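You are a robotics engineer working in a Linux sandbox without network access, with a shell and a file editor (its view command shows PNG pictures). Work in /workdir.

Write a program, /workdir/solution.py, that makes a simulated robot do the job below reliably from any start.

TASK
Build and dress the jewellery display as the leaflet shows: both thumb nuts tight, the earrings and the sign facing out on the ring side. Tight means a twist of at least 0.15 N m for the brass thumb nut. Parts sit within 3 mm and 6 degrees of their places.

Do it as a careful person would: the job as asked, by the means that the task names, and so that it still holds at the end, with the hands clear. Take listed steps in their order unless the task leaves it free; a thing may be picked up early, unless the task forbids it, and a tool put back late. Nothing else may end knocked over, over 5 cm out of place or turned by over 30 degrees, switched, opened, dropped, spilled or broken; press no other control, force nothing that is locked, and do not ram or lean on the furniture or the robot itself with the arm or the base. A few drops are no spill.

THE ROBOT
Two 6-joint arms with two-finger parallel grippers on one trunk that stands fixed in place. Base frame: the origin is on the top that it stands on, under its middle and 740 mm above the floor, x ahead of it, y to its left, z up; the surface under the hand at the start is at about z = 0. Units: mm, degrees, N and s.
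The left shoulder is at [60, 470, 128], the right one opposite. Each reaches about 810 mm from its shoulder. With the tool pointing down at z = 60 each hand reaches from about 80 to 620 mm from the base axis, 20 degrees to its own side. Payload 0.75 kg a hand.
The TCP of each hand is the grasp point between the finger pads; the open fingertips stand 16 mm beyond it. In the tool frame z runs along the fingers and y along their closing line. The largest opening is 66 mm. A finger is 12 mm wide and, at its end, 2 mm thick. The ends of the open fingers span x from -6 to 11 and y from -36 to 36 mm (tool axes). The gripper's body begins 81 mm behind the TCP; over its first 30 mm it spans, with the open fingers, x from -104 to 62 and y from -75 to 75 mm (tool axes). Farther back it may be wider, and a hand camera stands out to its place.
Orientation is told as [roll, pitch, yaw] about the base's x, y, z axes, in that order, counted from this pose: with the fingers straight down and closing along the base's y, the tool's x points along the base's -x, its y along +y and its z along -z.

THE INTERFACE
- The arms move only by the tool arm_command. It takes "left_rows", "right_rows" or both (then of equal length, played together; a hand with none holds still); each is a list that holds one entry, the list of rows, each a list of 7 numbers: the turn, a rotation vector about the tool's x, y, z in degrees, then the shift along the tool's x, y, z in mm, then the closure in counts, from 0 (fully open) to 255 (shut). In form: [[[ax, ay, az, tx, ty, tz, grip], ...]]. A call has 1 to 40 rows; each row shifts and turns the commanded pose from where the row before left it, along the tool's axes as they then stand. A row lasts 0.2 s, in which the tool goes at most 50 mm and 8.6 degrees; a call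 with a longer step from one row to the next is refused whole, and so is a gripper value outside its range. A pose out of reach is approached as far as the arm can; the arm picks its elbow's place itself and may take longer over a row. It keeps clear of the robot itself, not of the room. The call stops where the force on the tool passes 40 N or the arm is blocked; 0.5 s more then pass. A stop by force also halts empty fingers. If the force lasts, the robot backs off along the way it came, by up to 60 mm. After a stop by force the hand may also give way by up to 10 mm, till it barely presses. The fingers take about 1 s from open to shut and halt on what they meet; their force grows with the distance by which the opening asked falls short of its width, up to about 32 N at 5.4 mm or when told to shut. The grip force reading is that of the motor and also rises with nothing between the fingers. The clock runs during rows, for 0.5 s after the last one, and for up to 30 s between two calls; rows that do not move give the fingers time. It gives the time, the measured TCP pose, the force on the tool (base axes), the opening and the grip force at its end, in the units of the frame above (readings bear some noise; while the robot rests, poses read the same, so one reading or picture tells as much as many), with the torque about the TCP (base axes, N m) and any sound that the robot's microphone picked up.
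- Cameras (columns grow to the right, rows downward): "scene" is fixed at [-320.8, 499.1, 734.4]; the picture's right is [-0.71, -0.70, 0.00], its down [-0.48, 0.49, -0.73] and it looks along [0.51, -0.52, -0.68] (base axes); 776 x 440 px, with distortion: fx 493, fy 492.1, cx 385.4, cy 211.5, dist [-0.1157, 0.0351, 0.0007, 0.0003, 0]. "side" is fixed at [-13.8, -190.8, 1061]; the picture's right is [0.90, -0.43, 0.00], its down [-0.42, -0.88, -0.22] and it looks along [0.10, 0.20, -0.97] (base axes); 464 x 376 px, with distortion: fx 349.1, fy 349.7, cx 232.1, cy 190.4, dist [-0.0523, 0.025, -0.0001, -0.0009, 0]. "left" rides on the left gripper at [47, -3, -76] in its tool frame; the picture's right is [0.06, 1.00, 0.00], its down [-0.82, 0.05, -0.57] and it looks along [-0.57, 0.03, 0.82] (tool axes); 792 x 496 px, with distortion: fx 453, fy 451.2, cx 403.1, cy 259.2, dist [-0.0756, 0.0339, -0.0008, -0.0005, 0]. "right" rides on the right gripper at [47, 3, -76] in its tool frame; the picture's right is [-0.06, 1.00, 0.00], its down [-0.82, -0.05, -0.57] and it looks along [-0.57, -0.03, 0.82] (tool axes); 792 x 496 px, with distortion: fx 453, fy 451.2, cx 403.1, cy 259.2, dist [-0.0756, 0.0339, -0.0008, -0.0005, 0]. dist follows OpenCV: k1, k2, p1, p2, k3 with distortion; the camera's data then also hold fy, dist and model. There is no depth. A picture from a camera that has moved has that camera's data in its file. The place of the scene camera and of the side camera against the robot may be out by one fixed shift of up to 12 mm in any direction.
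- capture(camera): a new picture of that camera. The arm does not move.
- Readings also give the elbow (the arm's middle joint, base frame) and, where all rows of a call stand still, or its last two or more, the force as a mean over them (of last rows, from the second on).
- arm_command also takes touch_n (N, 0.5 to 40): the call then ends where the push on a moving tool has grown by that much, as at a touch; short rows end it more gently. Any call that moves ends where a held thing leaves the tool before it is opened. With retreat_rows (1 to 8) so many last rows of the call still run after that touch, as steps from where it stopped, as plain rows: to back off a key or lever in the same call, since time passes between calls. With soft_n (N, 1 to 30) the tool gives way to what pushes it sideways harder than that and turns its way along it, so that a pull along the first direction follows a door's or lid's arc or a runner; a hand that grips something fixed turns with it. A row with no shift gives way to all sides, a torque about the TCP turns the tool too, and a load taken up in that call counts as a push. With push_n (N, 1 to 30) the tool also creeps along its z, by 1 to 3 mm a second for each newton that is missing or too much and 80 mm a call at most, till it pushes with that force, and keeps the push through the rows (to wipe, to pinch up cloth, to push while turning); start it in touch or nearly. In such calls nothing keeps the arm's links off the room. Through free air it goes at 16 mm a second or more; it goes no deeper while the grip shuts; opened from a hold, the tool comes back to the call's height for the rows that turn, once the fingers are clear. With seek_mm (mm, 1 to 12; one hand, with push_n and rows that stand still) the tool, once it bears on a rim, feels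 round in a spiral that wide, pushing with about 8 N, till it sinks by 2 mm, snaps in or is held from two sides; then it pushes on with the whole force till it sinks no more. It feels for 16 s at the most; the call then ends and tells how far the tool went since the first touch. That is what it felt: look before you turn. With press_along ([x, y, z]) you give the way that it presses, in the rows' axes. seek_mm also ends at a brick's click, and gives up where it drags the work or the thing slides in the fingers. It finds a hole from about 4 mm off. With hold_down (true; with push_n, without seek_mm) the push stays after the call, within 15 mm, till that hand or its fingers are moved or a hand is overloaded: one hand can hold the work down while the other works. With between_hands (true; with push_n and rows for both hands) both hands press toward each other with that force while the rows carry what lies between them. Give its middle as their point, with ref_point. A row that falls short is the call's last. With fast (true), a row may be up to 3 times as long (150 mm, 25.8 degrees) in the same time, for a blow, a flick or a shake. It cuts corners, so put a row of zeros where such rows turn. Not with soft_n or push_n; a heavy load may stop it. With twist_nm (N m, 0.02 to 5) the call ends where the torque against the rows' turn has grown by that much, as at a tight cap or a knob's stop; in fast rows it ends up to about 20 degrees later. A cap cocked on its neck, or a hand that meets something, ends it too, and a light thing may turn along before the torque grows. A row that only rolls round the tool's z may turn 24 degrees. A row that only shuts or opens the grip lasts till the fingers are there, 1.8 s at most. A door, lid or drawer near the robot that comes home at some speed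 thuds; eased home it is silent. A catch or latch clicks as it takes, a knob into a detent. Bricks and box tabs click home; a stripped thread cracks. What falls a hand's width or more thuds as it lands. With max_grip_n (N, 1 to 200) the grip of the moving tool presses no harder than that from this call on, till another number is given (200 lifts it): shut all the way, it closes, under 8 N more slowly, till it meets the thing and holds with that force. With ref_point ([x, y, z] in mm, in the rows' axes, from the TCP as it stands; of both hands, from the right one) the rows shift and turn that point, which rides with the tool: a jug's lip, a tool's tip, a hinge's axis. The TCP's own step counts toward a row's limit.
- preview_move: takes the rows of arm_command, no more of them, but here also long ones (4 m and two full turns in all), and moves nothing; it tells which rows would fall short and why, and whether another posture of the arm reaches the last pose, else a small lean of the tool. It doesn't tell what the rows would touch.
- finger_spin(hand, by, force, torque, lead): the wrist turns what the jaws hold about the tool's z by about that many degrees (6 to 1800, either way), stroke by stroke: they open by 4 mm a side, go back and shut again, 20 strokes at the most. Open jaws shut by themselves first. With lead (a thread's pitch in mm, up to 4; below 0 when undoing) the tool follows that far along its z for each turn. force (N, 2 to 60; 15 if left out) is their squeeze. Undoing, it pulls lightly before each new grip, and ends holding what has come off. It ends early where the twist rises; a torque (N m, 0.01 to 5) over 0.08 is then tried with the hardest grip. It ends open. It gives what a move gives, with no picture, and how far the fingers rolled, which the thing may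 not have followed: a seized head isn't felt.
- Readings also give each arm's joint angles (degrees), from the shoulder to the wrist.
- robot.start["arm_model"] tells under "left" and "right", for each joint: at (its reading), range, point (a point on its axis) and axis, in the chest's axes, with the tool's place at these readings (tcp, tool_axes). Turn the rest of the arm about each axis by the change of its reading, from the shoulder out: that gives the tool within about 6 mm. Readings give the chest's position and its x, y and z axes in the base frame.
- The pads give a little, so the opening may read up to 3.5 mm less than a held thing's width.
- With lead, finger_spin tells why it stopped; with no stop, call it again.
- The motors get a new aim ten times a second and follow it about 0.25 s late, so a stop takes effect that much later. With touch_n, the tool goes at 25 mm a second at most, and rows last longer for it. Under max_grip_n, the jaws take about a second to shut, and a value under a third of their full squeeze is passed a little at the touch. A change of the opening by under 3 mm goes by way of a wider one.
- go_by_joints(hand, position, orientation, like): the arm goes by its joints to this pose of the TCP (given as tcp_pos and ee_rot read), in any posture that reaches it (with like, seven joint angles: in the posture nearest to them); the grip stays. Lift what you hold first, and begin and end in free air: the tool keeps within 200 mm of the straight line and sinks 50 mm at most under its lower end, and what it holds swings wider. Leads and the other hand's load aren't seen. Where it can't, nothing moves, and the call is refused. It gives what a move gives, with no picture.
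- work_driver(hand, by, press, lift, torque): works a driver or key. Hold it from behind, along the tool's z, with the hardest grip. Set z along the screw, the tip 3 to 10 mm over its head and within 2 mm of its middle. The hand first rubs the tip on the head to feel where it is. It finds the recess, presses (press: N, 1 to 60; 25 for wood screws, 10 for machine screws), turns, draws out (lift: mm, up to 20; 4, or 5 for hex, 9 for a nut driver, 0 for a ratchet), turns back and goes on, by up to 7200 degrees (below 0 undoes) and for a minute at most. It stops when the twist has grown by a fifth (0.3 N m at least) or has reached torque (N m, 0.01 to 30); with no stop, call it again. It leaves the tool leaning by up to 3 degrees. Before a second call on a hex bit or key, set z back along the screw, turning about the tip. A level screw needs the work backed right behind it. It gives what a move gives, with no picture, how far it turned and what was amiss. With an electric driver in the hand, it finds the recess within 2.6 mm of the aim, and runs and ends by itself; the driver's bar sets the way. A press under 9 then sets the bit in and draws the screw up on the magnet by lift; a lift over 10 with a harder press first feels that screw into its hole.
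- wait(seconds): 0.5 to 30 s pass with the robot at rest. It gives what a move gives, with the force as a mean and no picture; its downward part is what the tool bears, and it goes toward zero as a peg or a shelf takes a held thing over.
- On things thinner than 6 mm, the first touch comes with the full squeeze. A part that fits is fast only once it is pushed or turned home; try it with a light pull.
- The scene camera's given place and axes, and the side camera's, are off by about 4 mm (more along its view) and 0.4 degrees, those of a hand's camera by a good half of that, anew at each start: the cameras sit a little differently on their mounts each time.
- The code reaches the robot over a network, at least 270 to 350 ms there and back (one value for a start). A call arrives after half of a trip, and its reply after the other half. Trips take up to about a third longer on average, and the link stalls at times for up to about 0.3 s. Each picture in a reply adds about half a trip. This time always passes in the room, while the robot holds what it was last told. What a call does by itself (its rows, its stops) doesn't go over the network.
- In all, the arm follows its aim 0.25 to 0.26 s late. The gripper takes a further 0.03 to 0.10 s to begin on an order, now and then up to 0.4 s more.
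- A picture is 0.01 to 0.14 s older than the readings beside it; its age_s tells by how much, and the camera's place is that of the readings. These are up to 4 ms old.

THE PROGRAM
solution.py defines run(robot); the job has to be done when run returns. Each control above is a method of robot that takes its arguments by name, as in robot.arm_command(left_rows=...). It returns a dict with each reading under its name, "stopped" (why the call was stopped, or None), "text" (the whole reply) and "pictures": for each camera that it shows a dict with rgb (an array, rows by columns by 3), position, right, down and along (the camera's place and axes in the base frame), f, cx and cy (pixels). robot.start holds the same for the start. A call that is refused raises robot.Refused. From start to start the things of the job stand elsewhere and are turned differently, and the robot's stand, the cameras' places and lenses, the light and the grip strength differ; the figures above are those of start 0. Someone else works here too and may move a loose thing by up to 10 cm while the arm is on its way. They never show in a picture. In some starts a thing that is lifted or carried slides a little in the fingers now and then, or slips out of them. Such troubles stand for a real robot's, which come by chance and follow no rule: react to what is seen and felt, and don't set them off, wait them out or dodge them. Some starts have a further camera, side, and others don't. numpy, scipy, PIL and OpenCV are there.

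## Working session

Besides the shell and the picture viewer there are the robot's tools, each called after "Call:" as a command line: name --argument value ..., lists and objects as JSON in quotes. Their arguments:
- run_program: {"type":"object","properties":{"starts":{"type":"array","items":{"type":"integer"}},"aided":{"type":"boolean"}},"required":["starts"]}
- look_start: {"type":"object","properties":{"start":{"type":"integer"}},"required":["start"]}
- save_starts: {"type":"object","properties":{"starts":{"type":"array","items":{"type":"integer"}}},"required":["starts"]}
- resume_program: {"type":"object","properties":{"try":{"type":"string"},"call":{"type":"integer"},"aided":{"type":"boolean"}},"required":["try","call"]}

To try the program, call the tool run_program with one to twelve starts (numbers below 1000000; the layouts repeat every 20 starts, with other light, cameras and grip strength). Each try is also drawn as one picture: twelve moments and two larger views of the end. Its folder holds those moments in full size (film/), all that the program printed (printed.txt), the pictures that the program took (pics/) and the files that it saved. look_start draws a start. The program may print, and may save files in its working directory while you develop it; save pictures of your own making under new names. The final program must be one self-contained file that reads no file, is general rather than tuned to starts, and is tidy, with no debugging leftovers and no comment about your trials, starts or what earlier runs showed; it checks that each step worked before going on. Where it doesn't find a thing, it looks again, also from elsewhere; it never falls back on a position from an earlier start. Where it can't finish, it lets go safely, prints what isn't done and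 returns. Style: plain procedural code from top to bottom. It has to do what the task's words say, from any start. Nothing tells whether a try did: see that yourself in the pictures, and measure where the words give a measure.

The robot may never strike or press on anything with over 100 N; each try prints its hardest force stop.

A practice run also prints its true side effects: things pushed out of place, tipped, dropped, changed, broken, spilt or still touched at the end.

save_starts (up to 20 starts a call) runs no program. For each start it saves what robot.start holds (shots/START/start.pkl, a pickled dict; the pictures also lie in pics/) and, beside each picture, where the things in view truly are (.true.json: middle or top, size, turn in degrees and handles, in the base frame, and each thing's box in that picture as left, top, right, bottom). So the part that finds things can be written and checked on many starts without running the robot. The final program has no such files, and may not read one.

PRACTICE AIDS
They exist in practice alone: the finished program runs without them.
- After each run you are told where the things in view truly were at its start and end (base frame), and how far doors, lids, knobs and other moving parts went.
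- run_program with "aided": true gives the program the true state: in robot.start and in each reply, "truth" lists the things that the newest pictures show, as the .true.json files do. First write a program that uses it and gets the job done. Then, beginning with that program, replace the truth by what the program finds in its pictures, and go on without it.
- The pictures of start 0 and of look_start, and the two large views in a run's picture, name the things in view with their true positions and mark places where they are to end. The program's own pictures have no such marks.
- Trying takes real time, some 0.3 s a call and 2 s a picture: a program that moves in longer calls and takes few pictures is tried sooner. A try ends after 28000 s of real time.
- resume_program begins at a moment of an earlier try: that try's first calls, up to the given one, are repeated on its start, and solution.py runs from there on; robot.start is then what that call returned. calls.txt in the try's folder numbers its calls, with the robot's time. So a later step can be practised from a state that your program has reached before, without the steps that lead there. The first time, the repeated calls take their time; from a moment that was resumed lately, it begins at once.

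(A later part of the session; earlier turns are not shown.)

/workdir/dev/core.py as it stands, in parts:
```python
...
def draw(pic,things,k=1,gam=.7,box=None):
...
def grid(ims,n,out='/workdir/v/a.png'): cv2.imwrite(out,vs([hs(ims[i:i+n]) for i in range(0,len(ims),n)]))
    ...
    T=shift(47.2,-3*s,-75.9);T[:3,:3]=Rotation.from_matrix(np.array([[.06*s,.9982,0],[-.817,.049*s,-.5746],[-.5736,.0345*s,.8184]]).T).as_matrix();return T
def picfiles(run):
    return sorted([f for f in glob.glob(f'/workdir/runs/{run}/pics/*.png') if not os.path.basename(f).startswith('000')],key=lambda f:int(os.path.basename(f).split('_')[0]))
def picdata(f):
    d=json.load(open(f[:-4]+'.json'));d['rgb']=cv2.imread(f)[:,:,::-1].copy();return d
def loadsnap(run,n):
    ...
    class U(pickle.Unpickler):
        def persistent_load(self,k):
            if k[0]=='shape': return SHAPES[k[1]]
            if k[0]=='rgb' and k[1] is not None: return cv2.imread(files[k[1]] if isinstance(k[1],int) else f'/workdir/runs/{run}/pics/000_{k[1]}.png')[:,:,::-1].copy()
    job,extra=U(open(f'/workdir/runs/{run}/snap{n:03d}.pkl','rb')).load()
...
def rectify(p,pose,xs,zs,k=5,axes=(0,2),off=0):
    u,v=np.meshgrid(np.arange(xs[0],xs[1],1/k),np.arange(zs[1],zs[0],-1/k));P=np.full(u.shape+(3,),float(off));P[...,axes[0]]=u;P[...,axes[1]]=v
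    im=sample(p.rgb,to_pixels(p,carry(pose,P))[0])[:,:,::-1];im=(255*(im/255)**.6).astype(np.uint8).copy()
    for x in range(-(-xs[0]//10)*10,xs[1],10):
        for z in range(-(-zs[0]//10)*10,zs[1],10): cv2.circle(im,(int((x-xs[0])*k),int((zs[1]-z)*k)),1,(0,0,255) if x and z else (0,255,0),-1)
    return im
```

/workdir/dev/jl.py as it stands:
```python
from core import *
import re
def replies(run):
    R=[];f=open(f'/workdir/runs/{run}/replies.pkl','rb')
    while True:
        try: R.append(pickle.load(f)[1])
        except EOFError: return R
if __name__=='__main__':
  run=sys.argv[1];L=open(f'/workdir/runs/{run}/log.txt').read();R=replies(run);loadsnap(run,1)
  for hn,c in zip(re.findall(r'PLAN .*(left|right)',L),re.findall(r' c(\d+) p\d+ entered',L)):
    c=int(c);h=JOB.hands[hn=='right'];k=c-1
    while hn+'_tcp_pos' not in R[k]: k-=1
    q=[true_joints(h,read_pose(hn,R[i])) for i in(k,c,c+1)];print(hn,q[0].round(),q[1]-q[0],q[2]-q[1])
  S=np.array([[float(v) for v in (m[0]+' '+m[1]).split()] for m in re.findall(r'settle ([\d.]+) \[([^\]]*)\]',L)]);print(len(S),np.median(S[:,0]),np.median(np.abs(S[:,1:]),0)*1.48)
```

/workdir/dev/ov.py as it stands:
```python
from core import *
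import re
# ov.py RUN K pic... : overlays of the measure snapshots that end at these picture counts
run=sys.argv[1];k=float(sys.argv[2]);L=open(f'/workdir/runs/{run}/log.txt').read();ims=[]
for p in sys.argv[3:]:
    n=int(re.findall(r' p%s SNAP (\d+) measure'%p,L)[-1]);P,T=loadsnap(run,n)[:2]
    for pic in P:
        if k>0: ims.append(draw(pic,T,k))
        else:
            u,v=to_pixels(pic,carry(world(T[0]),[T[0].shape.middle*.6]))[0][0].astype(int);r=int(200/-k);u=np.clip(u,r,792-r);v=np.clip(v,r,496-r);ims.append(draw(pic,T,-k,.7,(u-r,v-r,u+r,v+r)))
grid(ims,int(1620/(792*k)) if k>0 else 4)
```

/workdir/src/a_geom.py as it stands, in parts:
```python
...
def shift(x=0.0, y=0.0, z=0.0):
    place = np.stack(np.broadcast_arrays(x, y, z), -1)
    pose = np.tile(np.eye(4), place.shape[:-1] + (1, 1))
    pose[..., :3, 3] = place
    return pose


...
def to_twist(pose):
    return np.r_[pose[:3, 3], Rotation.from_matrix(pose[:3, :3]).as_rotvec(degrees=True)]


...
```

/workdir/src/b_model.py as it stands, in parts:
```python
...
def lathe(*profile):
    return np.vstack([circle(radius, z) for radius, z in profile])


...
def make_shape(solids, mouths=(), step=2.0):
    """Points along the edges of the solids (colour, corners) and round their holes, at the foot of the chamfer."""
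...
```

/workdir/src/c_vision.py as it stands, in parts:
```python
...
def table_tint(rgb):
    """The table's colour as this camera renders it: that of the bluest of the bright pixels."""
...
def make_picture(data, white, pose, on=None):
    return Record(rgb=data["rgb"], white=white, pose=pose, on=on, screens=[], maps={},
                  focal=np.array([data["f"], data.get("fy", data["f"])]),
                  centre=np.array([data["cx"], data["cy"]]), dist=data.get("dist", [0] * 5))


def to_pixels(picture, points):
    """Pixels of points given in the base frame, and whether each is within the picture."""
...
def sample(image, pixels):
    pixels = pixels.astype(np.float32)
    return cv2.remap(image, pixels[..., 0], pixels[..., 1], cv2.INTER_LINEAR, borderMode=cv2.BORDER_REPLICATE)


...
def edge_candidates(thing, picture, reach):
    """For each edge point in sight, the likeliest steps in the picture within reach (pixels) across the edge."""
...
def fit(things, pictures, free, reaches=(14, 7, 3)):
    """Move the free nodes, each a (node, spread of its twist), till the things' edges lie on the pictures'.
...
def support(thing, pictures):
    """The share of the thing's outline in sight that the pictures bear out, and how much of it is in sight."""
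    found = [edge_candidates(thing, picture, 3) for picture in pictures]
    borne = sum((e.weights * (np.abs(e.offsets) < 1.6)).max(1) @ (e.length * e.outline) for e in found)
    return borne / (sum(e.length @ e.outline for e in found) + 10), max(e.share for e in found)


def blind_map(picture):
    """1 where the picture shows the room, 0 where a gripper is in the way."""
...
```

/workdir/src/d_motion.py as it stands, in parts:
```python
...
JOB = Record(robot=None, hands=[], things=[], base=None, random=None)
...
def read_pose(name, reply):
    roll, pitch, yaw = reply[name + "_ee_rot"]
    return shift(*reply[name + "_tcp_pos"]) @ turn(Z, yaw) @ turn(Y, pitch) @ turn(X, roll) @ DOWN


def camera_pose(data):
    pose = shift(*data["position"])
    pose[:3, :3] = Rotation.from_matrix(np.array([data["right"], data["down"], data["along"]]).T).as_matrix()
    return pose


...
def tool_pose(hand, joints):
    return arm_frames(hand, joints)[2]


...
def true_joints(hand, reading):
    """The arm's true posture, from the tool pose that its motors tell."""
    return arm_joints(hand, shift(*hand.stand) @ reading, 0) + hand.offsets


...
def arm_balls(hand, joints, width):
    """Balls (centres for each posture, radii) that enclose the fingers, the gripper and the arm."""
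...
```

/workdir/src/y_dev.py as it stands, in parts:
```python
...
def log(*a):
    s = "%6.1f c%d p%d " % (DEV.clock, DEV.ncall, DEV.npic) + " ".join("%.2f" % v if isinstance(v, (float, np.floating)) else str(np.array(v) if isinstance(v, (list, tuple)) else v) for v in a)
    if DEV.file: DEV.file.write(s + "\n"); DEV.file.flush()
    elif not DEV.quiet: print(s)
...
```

```bash
cd /workdir/dev; python - <<'EOF'
from jl import *
run='012_start2';R=replies(run);loadsnap(run,1);h=JOB.hands[1]
for r in R[-4:]:
    if 'right_tcp_pos' in r:
        q=true_joints(h,read_pose('right',r));c,rad=arm_balls(h,q,20);print(q,r['right_elbow'],r['right_wrist_force'],(c[:,1]-rad).min(),c[:3])
for run in sorted(os.listdir('../runs')):
    if os.path.exists(f'../runs/{run}/replies.pkl'):
        R=[r for r in replies(run) if 'right_elbow' in r];print(run,min(r['right_elbow'][1] for r in R),max(r['left_elbow'][1] for r in R),min(r['right_elbow'][0] for r in R),end='; ')
ims=[cv2.resize(cv2.imread(f'/workdir/shots/{s}/pics/000_scene.png'),None,fx=.68,fy=.68,interpolation=cv2.INTER_AREA) for s in (2,7,13)]
grid(ims+[cv2.imread(f) for s in (2,1,7,13,16) for f in glob.glob(f'/workdir/shots/{s}/pics/000_side.png')][:3],3)
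EOF
```

```text
[ 54.86  19.92  69.06   0.06  96.47 139.07] [146.2, -336.4, 389.2] [-0.5, 0.1, -2.6] -445.3477291094736 [[ 118.82 -386.42  410.05]
 [ 109.02 -400.35  363.04]
 [ 151.02 -340.67  389.78]]
[ 30.11 -30.38 142.57  25.08  54.56 -53.83] [-21.7, -524.4, 416.2] [5.7, 5.1, 0.9] -591.1217190755284 [[ -71.25 -546.12  386.81]
 [ -49.37 -533.43  343.67]
 [ -26.84 -520.37  416.9 ]]
[ 30.   -30.32 143.2   24.91  51.97 -50.44] [-21.7, -524.4, 416.2] [-0.1, -0.1, -2.6] -590.7283413043931 [[ -71.15 -545.73  386.97]
 [ -49.29 -533.11  343.81]
 [ -26.67 -520.04  417.01]]
010_start0 -473.5 475.9 38.6; 010_start1 -474.6 473.1 37.2; 010_start2 -473.3 473.4 34.9; 010_start3 -473.9 472.6 38.6; 010_start4 -471.8 472.7 36.9; 010_start5 -472.5 473.7 38.4; 010_start6 -473.4 476.2 38.7; 010_start7 -475.5 477.1 33.4; 010_start8 -478.3 473.0 33.9; 010_start9 -473.4 479.8 33.1; 011_start2 -475.9 492.0 34.7; 012_start2 -524.4 473.8 -21.7; 
```

View /workdir/v/a.png

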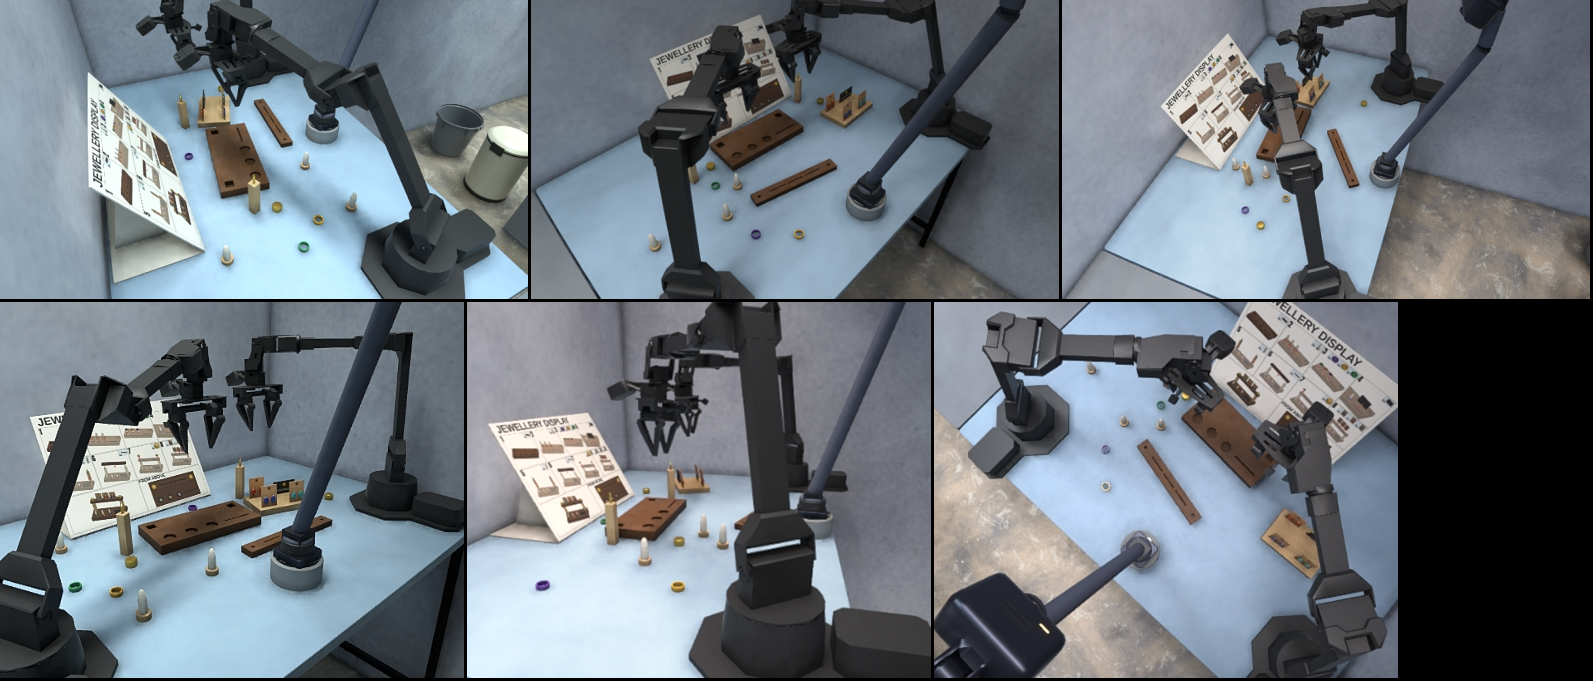

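```bash
cd /workdir/dev; python - <<'EOF'
from core import *
ims=[]
for s in range(10):
    P,L=loadsnap(f'010_start{s}',1);pts=np.array([[x,y,0] for x in range(200,600,20) for y in(-560,-620)])
    def sc(p):
        px,ok=to_pixels(p,pts);return (ok*sample(blind_map(p),px[None])[0]).sum()
    im=rectify(max(P,key=sc),shift(0,-580),(200,600),(-70,40),.8,(0,1),0);ims.append(im)
for s in range(10,20):
    d=picdata(f'/workdir/shots/{s}/pics/000_scene.png');p=make_picture(d,table_tint(d['rgb']),camera_pose(d));ims.append(rectify(p,shift(0,-580),(200,600),(-70,40),.8,(0,1),0))
grid(ims,5)
EOF
```

```text
(no output)
```

View /workdir/v/a.png

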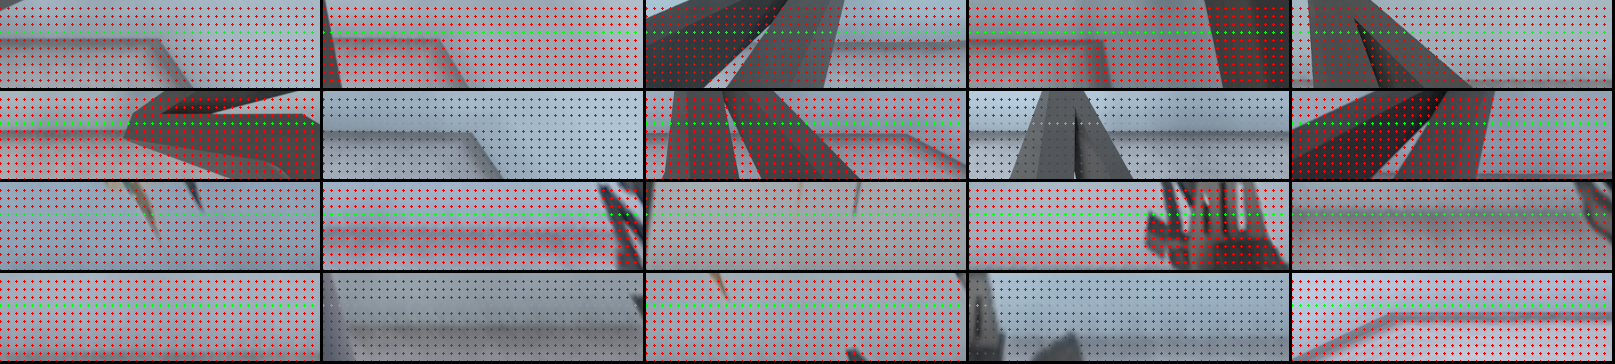

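```bash
cd /workdir/dev; python ov.py 012_start2 -2.6 11 12 16 23 27 37
```

```text
(no output)
```

View /workdir/v/a.png

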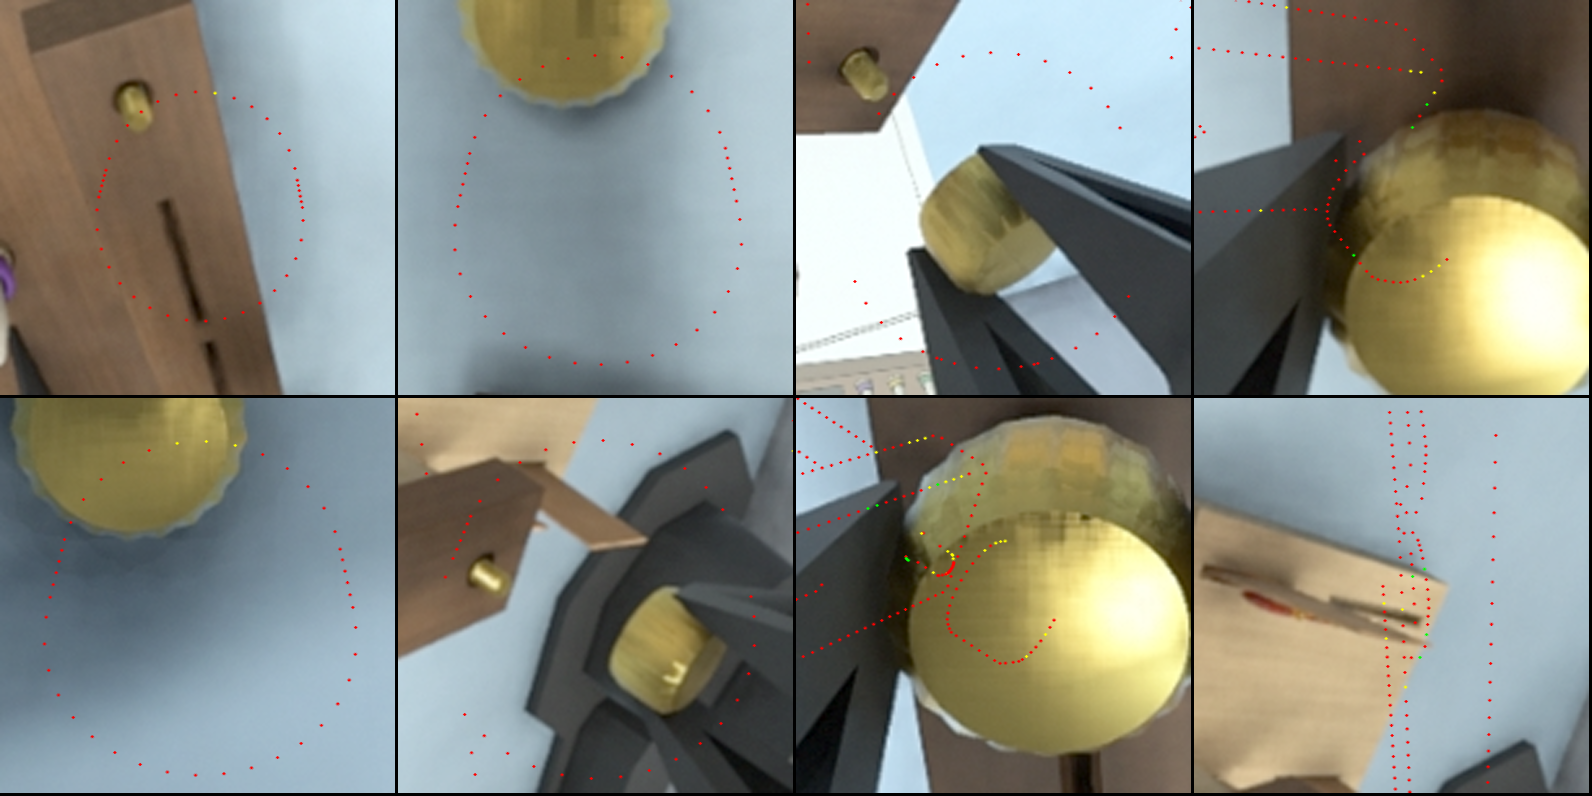

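```bash
cd /workdir/dev; ls ../runs/012_start2/pics | head -6 | tr '\n' ' '; python - <<'EOF'
s=open('core.py').read()
a=s.index('def picfiles');b=s.index('def picdata')
s=s[:a]+'''def picfiles(run):
    F=sorted(glob.glob(f'/workdir/runs/{run}/pics/*.png'),key=lambda f:int(os.path.basename(f).split('_')[0]))
    return F[len(F)-open(f'/workdir/runs/{run}/trace.txt').read().count(' capture '):]
'''+s[b:]
s=s.replace("if k[0]=='rgb' and k[1] is not None:","if k[0]=='rgb' and k[1] is None: return np.zeros((496,792,3),np.uint8)\n            if k[0]=='rgb':")
open('core.py','w').write(s)
EOF
python ov.py 012_start2 -2.6 11 12 16 23 27 37
```

```text
412_left.json 412_left.png 415_right.json 415_right.png 419_right.json 419_right.png 
```

View /workdir/v/a.png

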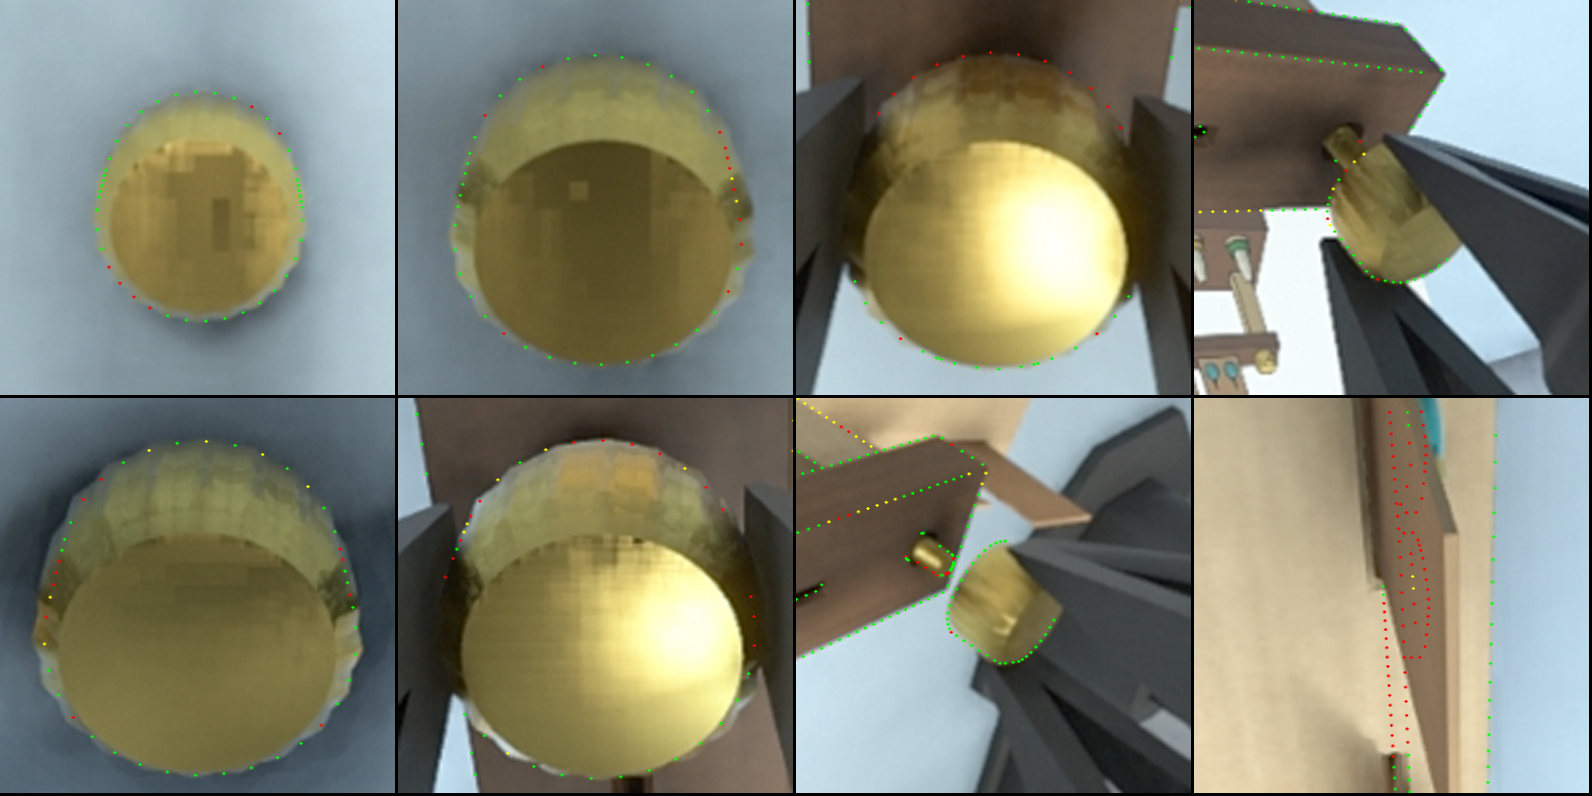

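```bash
cd /workdir/dev; python - <<'EOF'
from core import *
import re
run='012_start2';L=open(f'/workdir/runs/{run}/log.txt').read();V=[]
for p in (11,12,22,23,21,36):
    n=int(re.findall(r' p%s SNAP (\d+) measure'%p,L)[-1]);P,T=loadsnap(run,n);V.append((P,T[0],T[0].pose))
def mk(x): return make_shape([("brass",lathe((x[0],0),(x[2],x[1]),(x[2],x[3]),(x[4],x[5]-.1))),("brass",lathe((x[4],x[5]-.1),(x[4]+.2,x[5])))],step=1)
def sc(x,show=0):
    s=0;sh=mk(x)
    for P,t,p0 in V:
        t.shape=sh;t.pose=p0;fit([t],P,[(t,[2,2,1,.1,.1,.1])],(7,3,3))
        for p in P:
            e=edge_candidates(t,p,3);s+=(e.weights*np.exp(-.5*(e.offsets/.8)**2)).max(1)@e.length/e.length.sum()
        if show: print(to_twist(inv(p0)@t.pose)[:3],support(t,P))
    return s
x=np.array([11.5,1,12.3,15,9.8,17.]);b=sc(x)
for st in(.6,.3,.3,.15):
    for i in range(6):
        for d in(st,-st):
            y=x.copy();y[i]+=d*(2 if i in(1,3) else 1)
            if y[1]<.2 or y[3]>y[5]-.3: continue
            v=sc(y)
            if v>b: x,b=y,v;break
    print(x,b)
sc(x,1)
EOF
```

```text
[11.5  2.2 11.7 15.   9.8 17. ] 3.786234888658955
[11.2  2.2 11.7 15.   9.8 17.3] 3.9516657780843696
[11.2  2.8 11.7 15.   9.8 17.3] 3.9680694648563626
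[11.2   2.8  11.85 14.7   9.8  17.3 ] 4.059594350193995
[-1.77  0.01  4.12] (np.float64(0.6642090685011478), np.float64(0.9999999978993891))
[-3.61  0.12  5.19] (np.float64(0.6070064995140582), np.float64(0.9999999985031667))
[-1.72  0.26  3.85] (np.float64(0.652897486735951), np.float64(0.9999999981005043))
[-3.34  0.04  4.56] (np.float64(0.6003030167075636), np.float64(0.9999999986160261))
[-0.68  0.05 -0.66] (np.float64(0.5899305672859934), np.float64(0.9999999977768222))
[-0.57  0.49  0.09] (np.float64(0.5783807236646763), np.float64(0.9999999980360444))
```

```bash
cd /workdir/dev; cat > sh2.py <<'EOF'
from core import *
import re
run='012_start2';L=open(f'/workdir/runs/{run}/log.txt').read();V=[]
for p in (11,12,22,23,21,36):
    n=int(re.findall(r' p%s SNAP (\d+) measure'%p,L)[-1]);P,T=loadsnap(run,n);V.append((P,T[0],T[0].pose))
    if len(P)==1: h=P[0].hand;P[0].on=None;P[0].pose=tool_pose(h,h.joints)@h.mount
def mk(x): return make_shape([("brass",lathe((x[0],0),(x[2],x[1]),(x[2],x[3]),(x[4],x[5]-.1))),("brass",lathe((x[4],x[5]-.1),(x[4]+.2,x[5])))],step=1)
def sc(x,show=0):
    s=0;sh=mk(x);ims=[]
    for P,t,p0 in V:
        t.shape=sh;t.pose=p0;fit([t],P,[(t,[2,2,.02 if len(P)==1 else .5,.1,.1,.1])],(7,3,3))
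        for p in P:
            e=edge_candidates(t,p,3);s+=(e.weights*np.exp(-.5*(e.offsets/1.)**2)).max(1)@e.length/e.length.sum()
            if show: u,v=e.pixels.mean(0).astype(int);r=int(np.ptp(e.pixels,axis=0).max()*.65);ims.append(draw(p,[t],150/r,.7,(u-r,v-r,u+r,v+r)))
        if show: print(to_twist(inv(p0)@t.pose)[:3],support(t,P)[0])
    if show: grid(ims,4)
    return s
x=np.array([11.2,1.5,12,15,10.2,17.]);b=sc(x)
for st in(.6,.3,.3,.15,.15):
    for i in range(6):
        for d in(st,-st):
            y=x.copy();y[i]+=d*(2 if i in(1,3) else 1)
            if y[1]<.2 or y[3]>y[5]-.3: continue
            v=sc(y)
            if v>b: x,b=y,v;break
    print(x,b)
sc(x,1)
EOF
python sh2.py
```

```text
[10.6  2.7 12.6 13.8 10.2 17. ] 4.814349148103975
[10.9  3.3 12.6 13.8 10.2 17. ] 4.936511309699135
[10.9  3.9 12.6 13.8 10.2 17. ] 4.970086846356768
[11.05  3.9  12.6  13.8  10.35 16.85] 5.12255052350141
[11.05  3.9  12.6  13.8  10.35 16.85] 5.12255052350141
[ 0.25  0.03 -0.  ] 0.6560211274040724
[-1.23  0.29 -0.  ] 0.6696957478060038
[ 0.23 -0.05  0.  ] 0.6653283157792745
[-0.91 -0.16  0.  ] 0.6692707080597734
[-0.02  0.23 -0.49] 0.7516049647201529
[-0.27 -0.11 -0.21] 0.6709739019543914
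```

View /workdir/v/a.png

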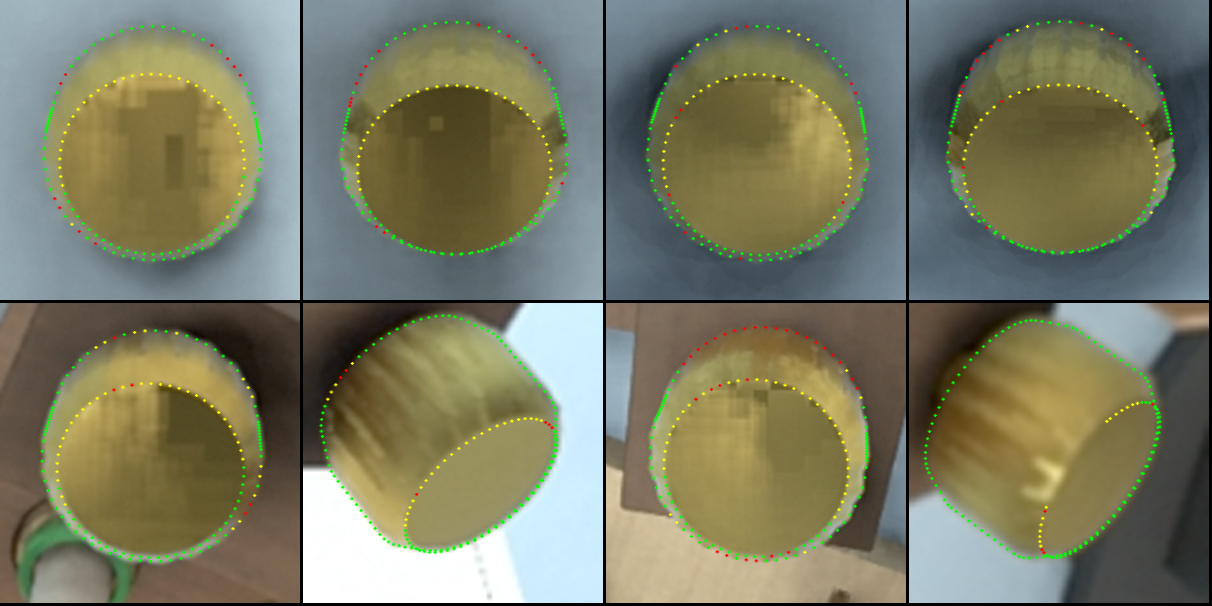

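```bash
cd /workdir; ls; ls src dev; wc -l src/*; cat build.sh resume.sh; cat src/a_geom.py src/b_model.py
```

```text
__pycache__
all.txt
build.sh
crop.py
dev
lay.py
mont.py
pics
resume.sh
runs
shots
solution.py
src
start0
v
dev:
X.pkl
a1.py
a10.py
a11.py
a2.py
a3.py
a4.py
a5.py
a6.py
a7.py
a8.py
a9.py
basetop.npy
c1.py
c2.py
cal.pkl
core.py
d1.py
e1.py
e2.py
e3.py
e4.py
e5.py
f1.py
fake0.py
jl.py
kin.py
lg
lib0.py
m1.py
m2.py
ov.py
pl.py
r1.py
rep.py
s1.py
s2.py
sg.pkl
sh1.py
sh2.py
t1.py
t2.py
t3.py
t4.py
t5.py
t5b.py
t6.py
t7.py
t8.py
t9.py
vis0.py
x1.py
x2.py
x3.py

src:
a_geom.py
b_model.py
c_vision.py
d_motion.py
e_look.py
f_find.py
g_handle.py
y_dev.py
   83 src/a_geom.py
  118 src/b_model.py
  237 src/c_vision.py
  284 src/d_motion.py
  208 src/e_look.py
   92 src/f_find.py
  164 src/g_handle.py
   68 src/y_dev.py
 1254 total
#!/bin/bash
# build.sh [experiment]: development build
cd /workdir; (cat src/[a-y]_*.py; [ -n "$1" ] && cat dev/$1.py; echo; echo "run = wrap(run)") > solution.py; python -m py_compile solution.py
#!/bin/bash
# resume.sh xN RUN SNAP
cd /workdir; ./build.sh $1
python - <<PY >> solution.py
import base64,zlib
print('STATE=%r'%base64.b64encode(zlib.compress(open('/workdir/runs/$2/snap%03d.pkl'%$3,'rb').read())))
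PY
grep " SNAP $3 " runs/$2/log.txt; wc -c solution.py
"""Builds and dresses the jewellery display with two arms.

The arms are calibrated on the display base, every part is found by fitting its
shape to the pictures, and each part is then carried to its place, set in and
checked there. Lengths are in mm, angles in degrees, poses are 4 x 4 matrices.
"""
from itertools import permutations, product
from types import SimpleNamespace as Record

import cv2
import numpy as np
from numpy.linalg import inv, norm
from scipy.optimize import least_squares
from scipy.spatial import ConvexHull
from scipy.spatial.distance import cdist
from scipy.spatial.transform import Rotation

X, Y, Z = 0, 1, 2


# ---------------------------------------------------------------------------
# Poses
# ---------------------------------------------------------------------------

def shift(x=0.0, y=0.0, z=0.0):
    place = np.stack(np.broadcast_arrays(x, y, z), -1)
    pose = np.tile(np.eye(4), place.shape[:-1] + (1, 1))
    pose[..., :3, 3] = place
    return pose


def turn(axis, degrees):
    angle = np.radians(degrees)
    pose = np.tile(np.eye(4), np.shape(angle) + (1, 1))
    i, j = (axis + 1) % 3, (axis + 2) % 3
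    pose[..., i, i] = pose[..., j, j] = np.cos(angle)
    pose[..., j, i], pose[..., i, j] = np.sin(angle), -np.sin(angle)
    return pose


def from_twist(twist):
    """Pose from a shift followed by a rotation vector."""
    pose = shift(*twist[:3])
    pose[:3, :3] = Rotation.from_rotvec(twist[3:], degrees=True).as_matrix()
    return pose


def to_twist(pose):
    return np.r_[pose[:3, 3], Rotation.from_matrix(pose[:3, :3]).as_rotvec(degrees=True)]


def carry(pose, points):
    """Points (n x 3) moved by a pose, or by each of a stack of poses."""
    return np.asarray(points, float) @ np.swapaxes(pose[..., :3, :3], -1, -2) + pose[..., None, :3, 3]


def heading(pose):
    return np.degrees(np.arctan2(pose[1, 0], pose[0, 0]))


def lean(pose):
    return np.degrees(np.arccos(np.clip(pose[2, 2], -1, 1)))


def wrapped(angle, period=360):
    return (angle + period / 2) % period - period / 2


def world(node):
    """Pose in the base frame of a thing, hand or picture; each may ride on another."""
    return node.pose if node.on is None else world(node.on) @ node.pose


def rides_on(node, carrier):
    return node is not None and (node is carrier or rides_on(node.on, carrier))


def attach(node, carrier):
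    """Let a node ride on another from now on, without moving it."""
    node.pose = world(node) if carrier is None else inv(world(carrier)) @ world(node)
    node.on = carrier


# ---------------------------------------------------------------------------
# Shapes: each is a set of convex solids, with its origin under its middle
# ---------------------------------------------------------------------------

# Colours as they differ from the table's: the ranges of hue, of saturation and of log brightness.
COLOURS = {
    "table": (-180, 180, 0.0, 0.05, -1.0, 1.0),
    "walnut": (-45, -15, 0.08, 1.2, -4.0, -0.6),
    "beech": (-58, -51, 0.34, 0.58, -1.6, 0.4),
    "white": (-56, -44, 0.14, 0.28, -0.8, 1.0),
    "brass": (-80, -65, 0.38, 1.5, -1.8, 0.5),
    "kraft": (-48, -43, 0.48, 0.9, -1.6, -0.4),
    "black": (-180, 180, 0.0, 0.3, -5.0, -1.25),
    "jade": (-160, -112, 0.25, 2.0, -2.5, 0.2),
    "amber": (-82, -61, 0.55, 3.0, -1.6, 0.4),
    "amethyst": (15, 85, 0.2, 2.0, -3.0, 0.0),
    "turquoise": (168, 200, 0.3, 2.0, -2.0, 0.2),
    "carnelian": (-28, 0, 0.55, 2.5, -3.0, -0.3),
    "lapis": (92, 125, 0.35, 2.0, -3.0, -0.2),
}


def block(xs, ys, zs):
    return np.array(list(product(xs, ys, zs)), float)


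def circle(radius, z, x=0.0, y=0.0):
    angles = np.arange(32) * np.pi / 16
    radius = radius * 1.002
    return np.c_[x + radius * np.cos(angles), y + radius * np.sin(angles), np.full(32, z)]


def lathe(*profile):
    return np.vstack([circle(radius, z) for radius, z in profile])


def oblong(length, width, z, x=0.0, y=0.0):
    return np.array([[x + i * length / 2, y + j * width / 2, z] for i, j in ((1, -1), (1, 1), (-1, 1), (-1, -1))])


def make_shape(solids, mouths=(), step=2.0):
    """Points along the edges of the solids (colour, corners) and round their holes, at the foot of the chamfer."""
    edges, hulls, boxes = [], [], []
    for colour, corners in solids:
        hull = ConvexHull(corners)
        hulls.append(np.unique(hull.equations.round(4), axis=0))
        boxes.append((corners.min(0), corners.max(0)))
        for face, neighbours in enumerate(hull.neighbors):
            for k, other in enumerate(neighbours):
                one, two = hull.equations[face, :3], hull.equations[other, :3]
                if face < other and one @ two < 0.9999:
                    a, b = corners[np.delete(hull.simplices[face], k)]
                    edges.append((a, b, (one, two), one + two, 0.25 * (one + two), one @ two < 0.5, colour))
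    up = np.array([0.0, 0.0, 1.0])
    for loop in mouths:
        for a, b in zip(loop, np.roll(loop, -1, 0)):
            inward = np.cross(up, b - a) / norm(b - a)
            edges.append((a, b, (up + inward, up + inward), inward, 1.6 * up, True, solids[0][0]))
    rows = []
    for a, b, faces, outward, proud, sharp, colour in edges:
        count = max(1, round(norm(b - a) / step))
        rows += [(a + (b - a) * (k + 0.5) / count, (b - a) / count, faces, outward, proud,
                  sharp, list(COLOURS).index(colour)) for k in range(count)]
    points, along, faces, outward, proud, sharp, colour = map(np.array, zip(*rows))
    low, high = points.min(0), points.max(0)
    return Record(points=points, along=along, faces=faces, outward=outward, probes=points + proud, sharp=sharp,
                  colour=colour, hulls=hulls, boxes=np.array(boxes), middle=(low + high) / 2,
                  radius=norm(high - low) / 2, corners=np.vstack([corners for _, corners in solids]))


def finger_shape(side):
    """One finger, with y counted from its tip's inner face."""
    wedge = np.array([[8.4, 0, 16], [-1.3, 0, 16], [8.4, 2.35, 16], [-1.3, 2.35, 16],
                      [16.7, 4.15, -25], [-16.2, 4.15, -25], [16.7, 19.6, -25], [-16.2, 19.6, -25]])
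    knuckle = np.array([[x, y, z] for y in (5, 27) for x, z in
                        ((14, -22), (23, -33), (28, -44), (28, -75), (-31, -75), (-31, -38), (-25, -22))], float)
    return [make_shape([("black", corners * [1, side, 1])]) for corners in (wedge, knuckle)]


BASE_TOP = 26.0
HOLES = [(-100, -34), (-45, -34), (10, -34)]
SIGN_SLOT = (82, -34)
SOCKETS = [(-112, 36), (112, 36)]
CARD_SLOTS = [-56, 0, 56]
POST_BODY = 94.0
RINGS = ["jade", "amber", "amethyst"]           # from left to right, as the leaflet shows them
CARDS = ["turquoise", "carnelian", "lapis"]
RACK_SLOTS = [(37, 35), (37, -35), (-48, 35), (-48, -35)]       # the first is the sign's
EAR_DROP = lathe((2, -10), (5.5, -7), (7.2, -2), (7.2, 2), (5.5, 7), (2, 10))[::4] * [1, 0.3, 1]

SHAPES = {
    "base": make_shape([("walnut", block((-135, 135), (-62, 62), (3, BASE_TOP)))],
                       [circle(13.3, 24.7, *at) for at in HOLES] + [oblong(70.8, 3.6, 24.8, *SIGN_SLOT)]
                       + [oblong(20.6, 20.6, 24.7, *at) for at in SOCKETS], step=4),
    "shelf": make_shape([("walnut", block((-130, 130), (-18, 18), (0, 16)))],
                        [circle(3.7, 14.7, x) for x, _ in SOCKETS] + [oblong(47, 2.4, 14.7, x) for x in CARD_SLOTS],
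                        step=3),
    "cone": make_shape([("beech", lathe((13, 0), (13, 12))),
                        ("white", lathe((7.9, 12), (7.9, 36), (4.5, 52), (2, 54.6)))]),
    "post": make_shape([("beech", block((-10, 10), (-10, 10), (0, POST_BODY))),
                        ("brass", lathe((3, POST_BODY), (3, 117.8), (1.9, 119)))], step=2.5),
    "nut": make_shape([("brass", lathe((11.5, 0), (12.3, 1), (12.3, 14), (10, 17)))]),
    "sign": make_shape([("black", block((-35, 35), (-1.5, 1.5), (0, 46)))]),
    "rack": make_shape([("beech", block((-82, 82), (-52, 52), (0, 18)))], step=4),
    "leaflet": make_shape([("white", np.array([[x, y, z] for y in (-210, 210)
                                               for x, z in ((0, 0), (155, 240), (185, 0))], float))], step=6),
    "pole": make_shape([("black", lathe((56, 0), (56, 110))), ("black", lathe((30, 110), (30, 700)))], step=100),
    "arm foot": make_shape([("black", lathe((105, 0), (105, 14))), ("black", lathe((75, 14), (75, 150)))], step=100),
    "gripper": make_shape([("black", block((-30, 22), (-75, 75), (-100, -76))),
                           ("black", block((-113, 0), (-22, 22), (-137, -93))),
                           ("black", block((-35, 35), (-40, 40), (-220, -100)))], step=20),
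    **{stone: make_shape([(stone, lathe((11.4, 0), (12.3, 2.5), (12.3, 6.5), (11.4, 9)))], [circle(9.4, 8.8)])
       for stone in RINGS},
    **{stone: make_shape([("kraft", block((-23, 23), (-0.8, 0.8), (0, 66)))]
                         + [(stone, EAR_DROP + [x, -3, 29]) for x in (-11, 11)]) for stone in CARDS},
}
```

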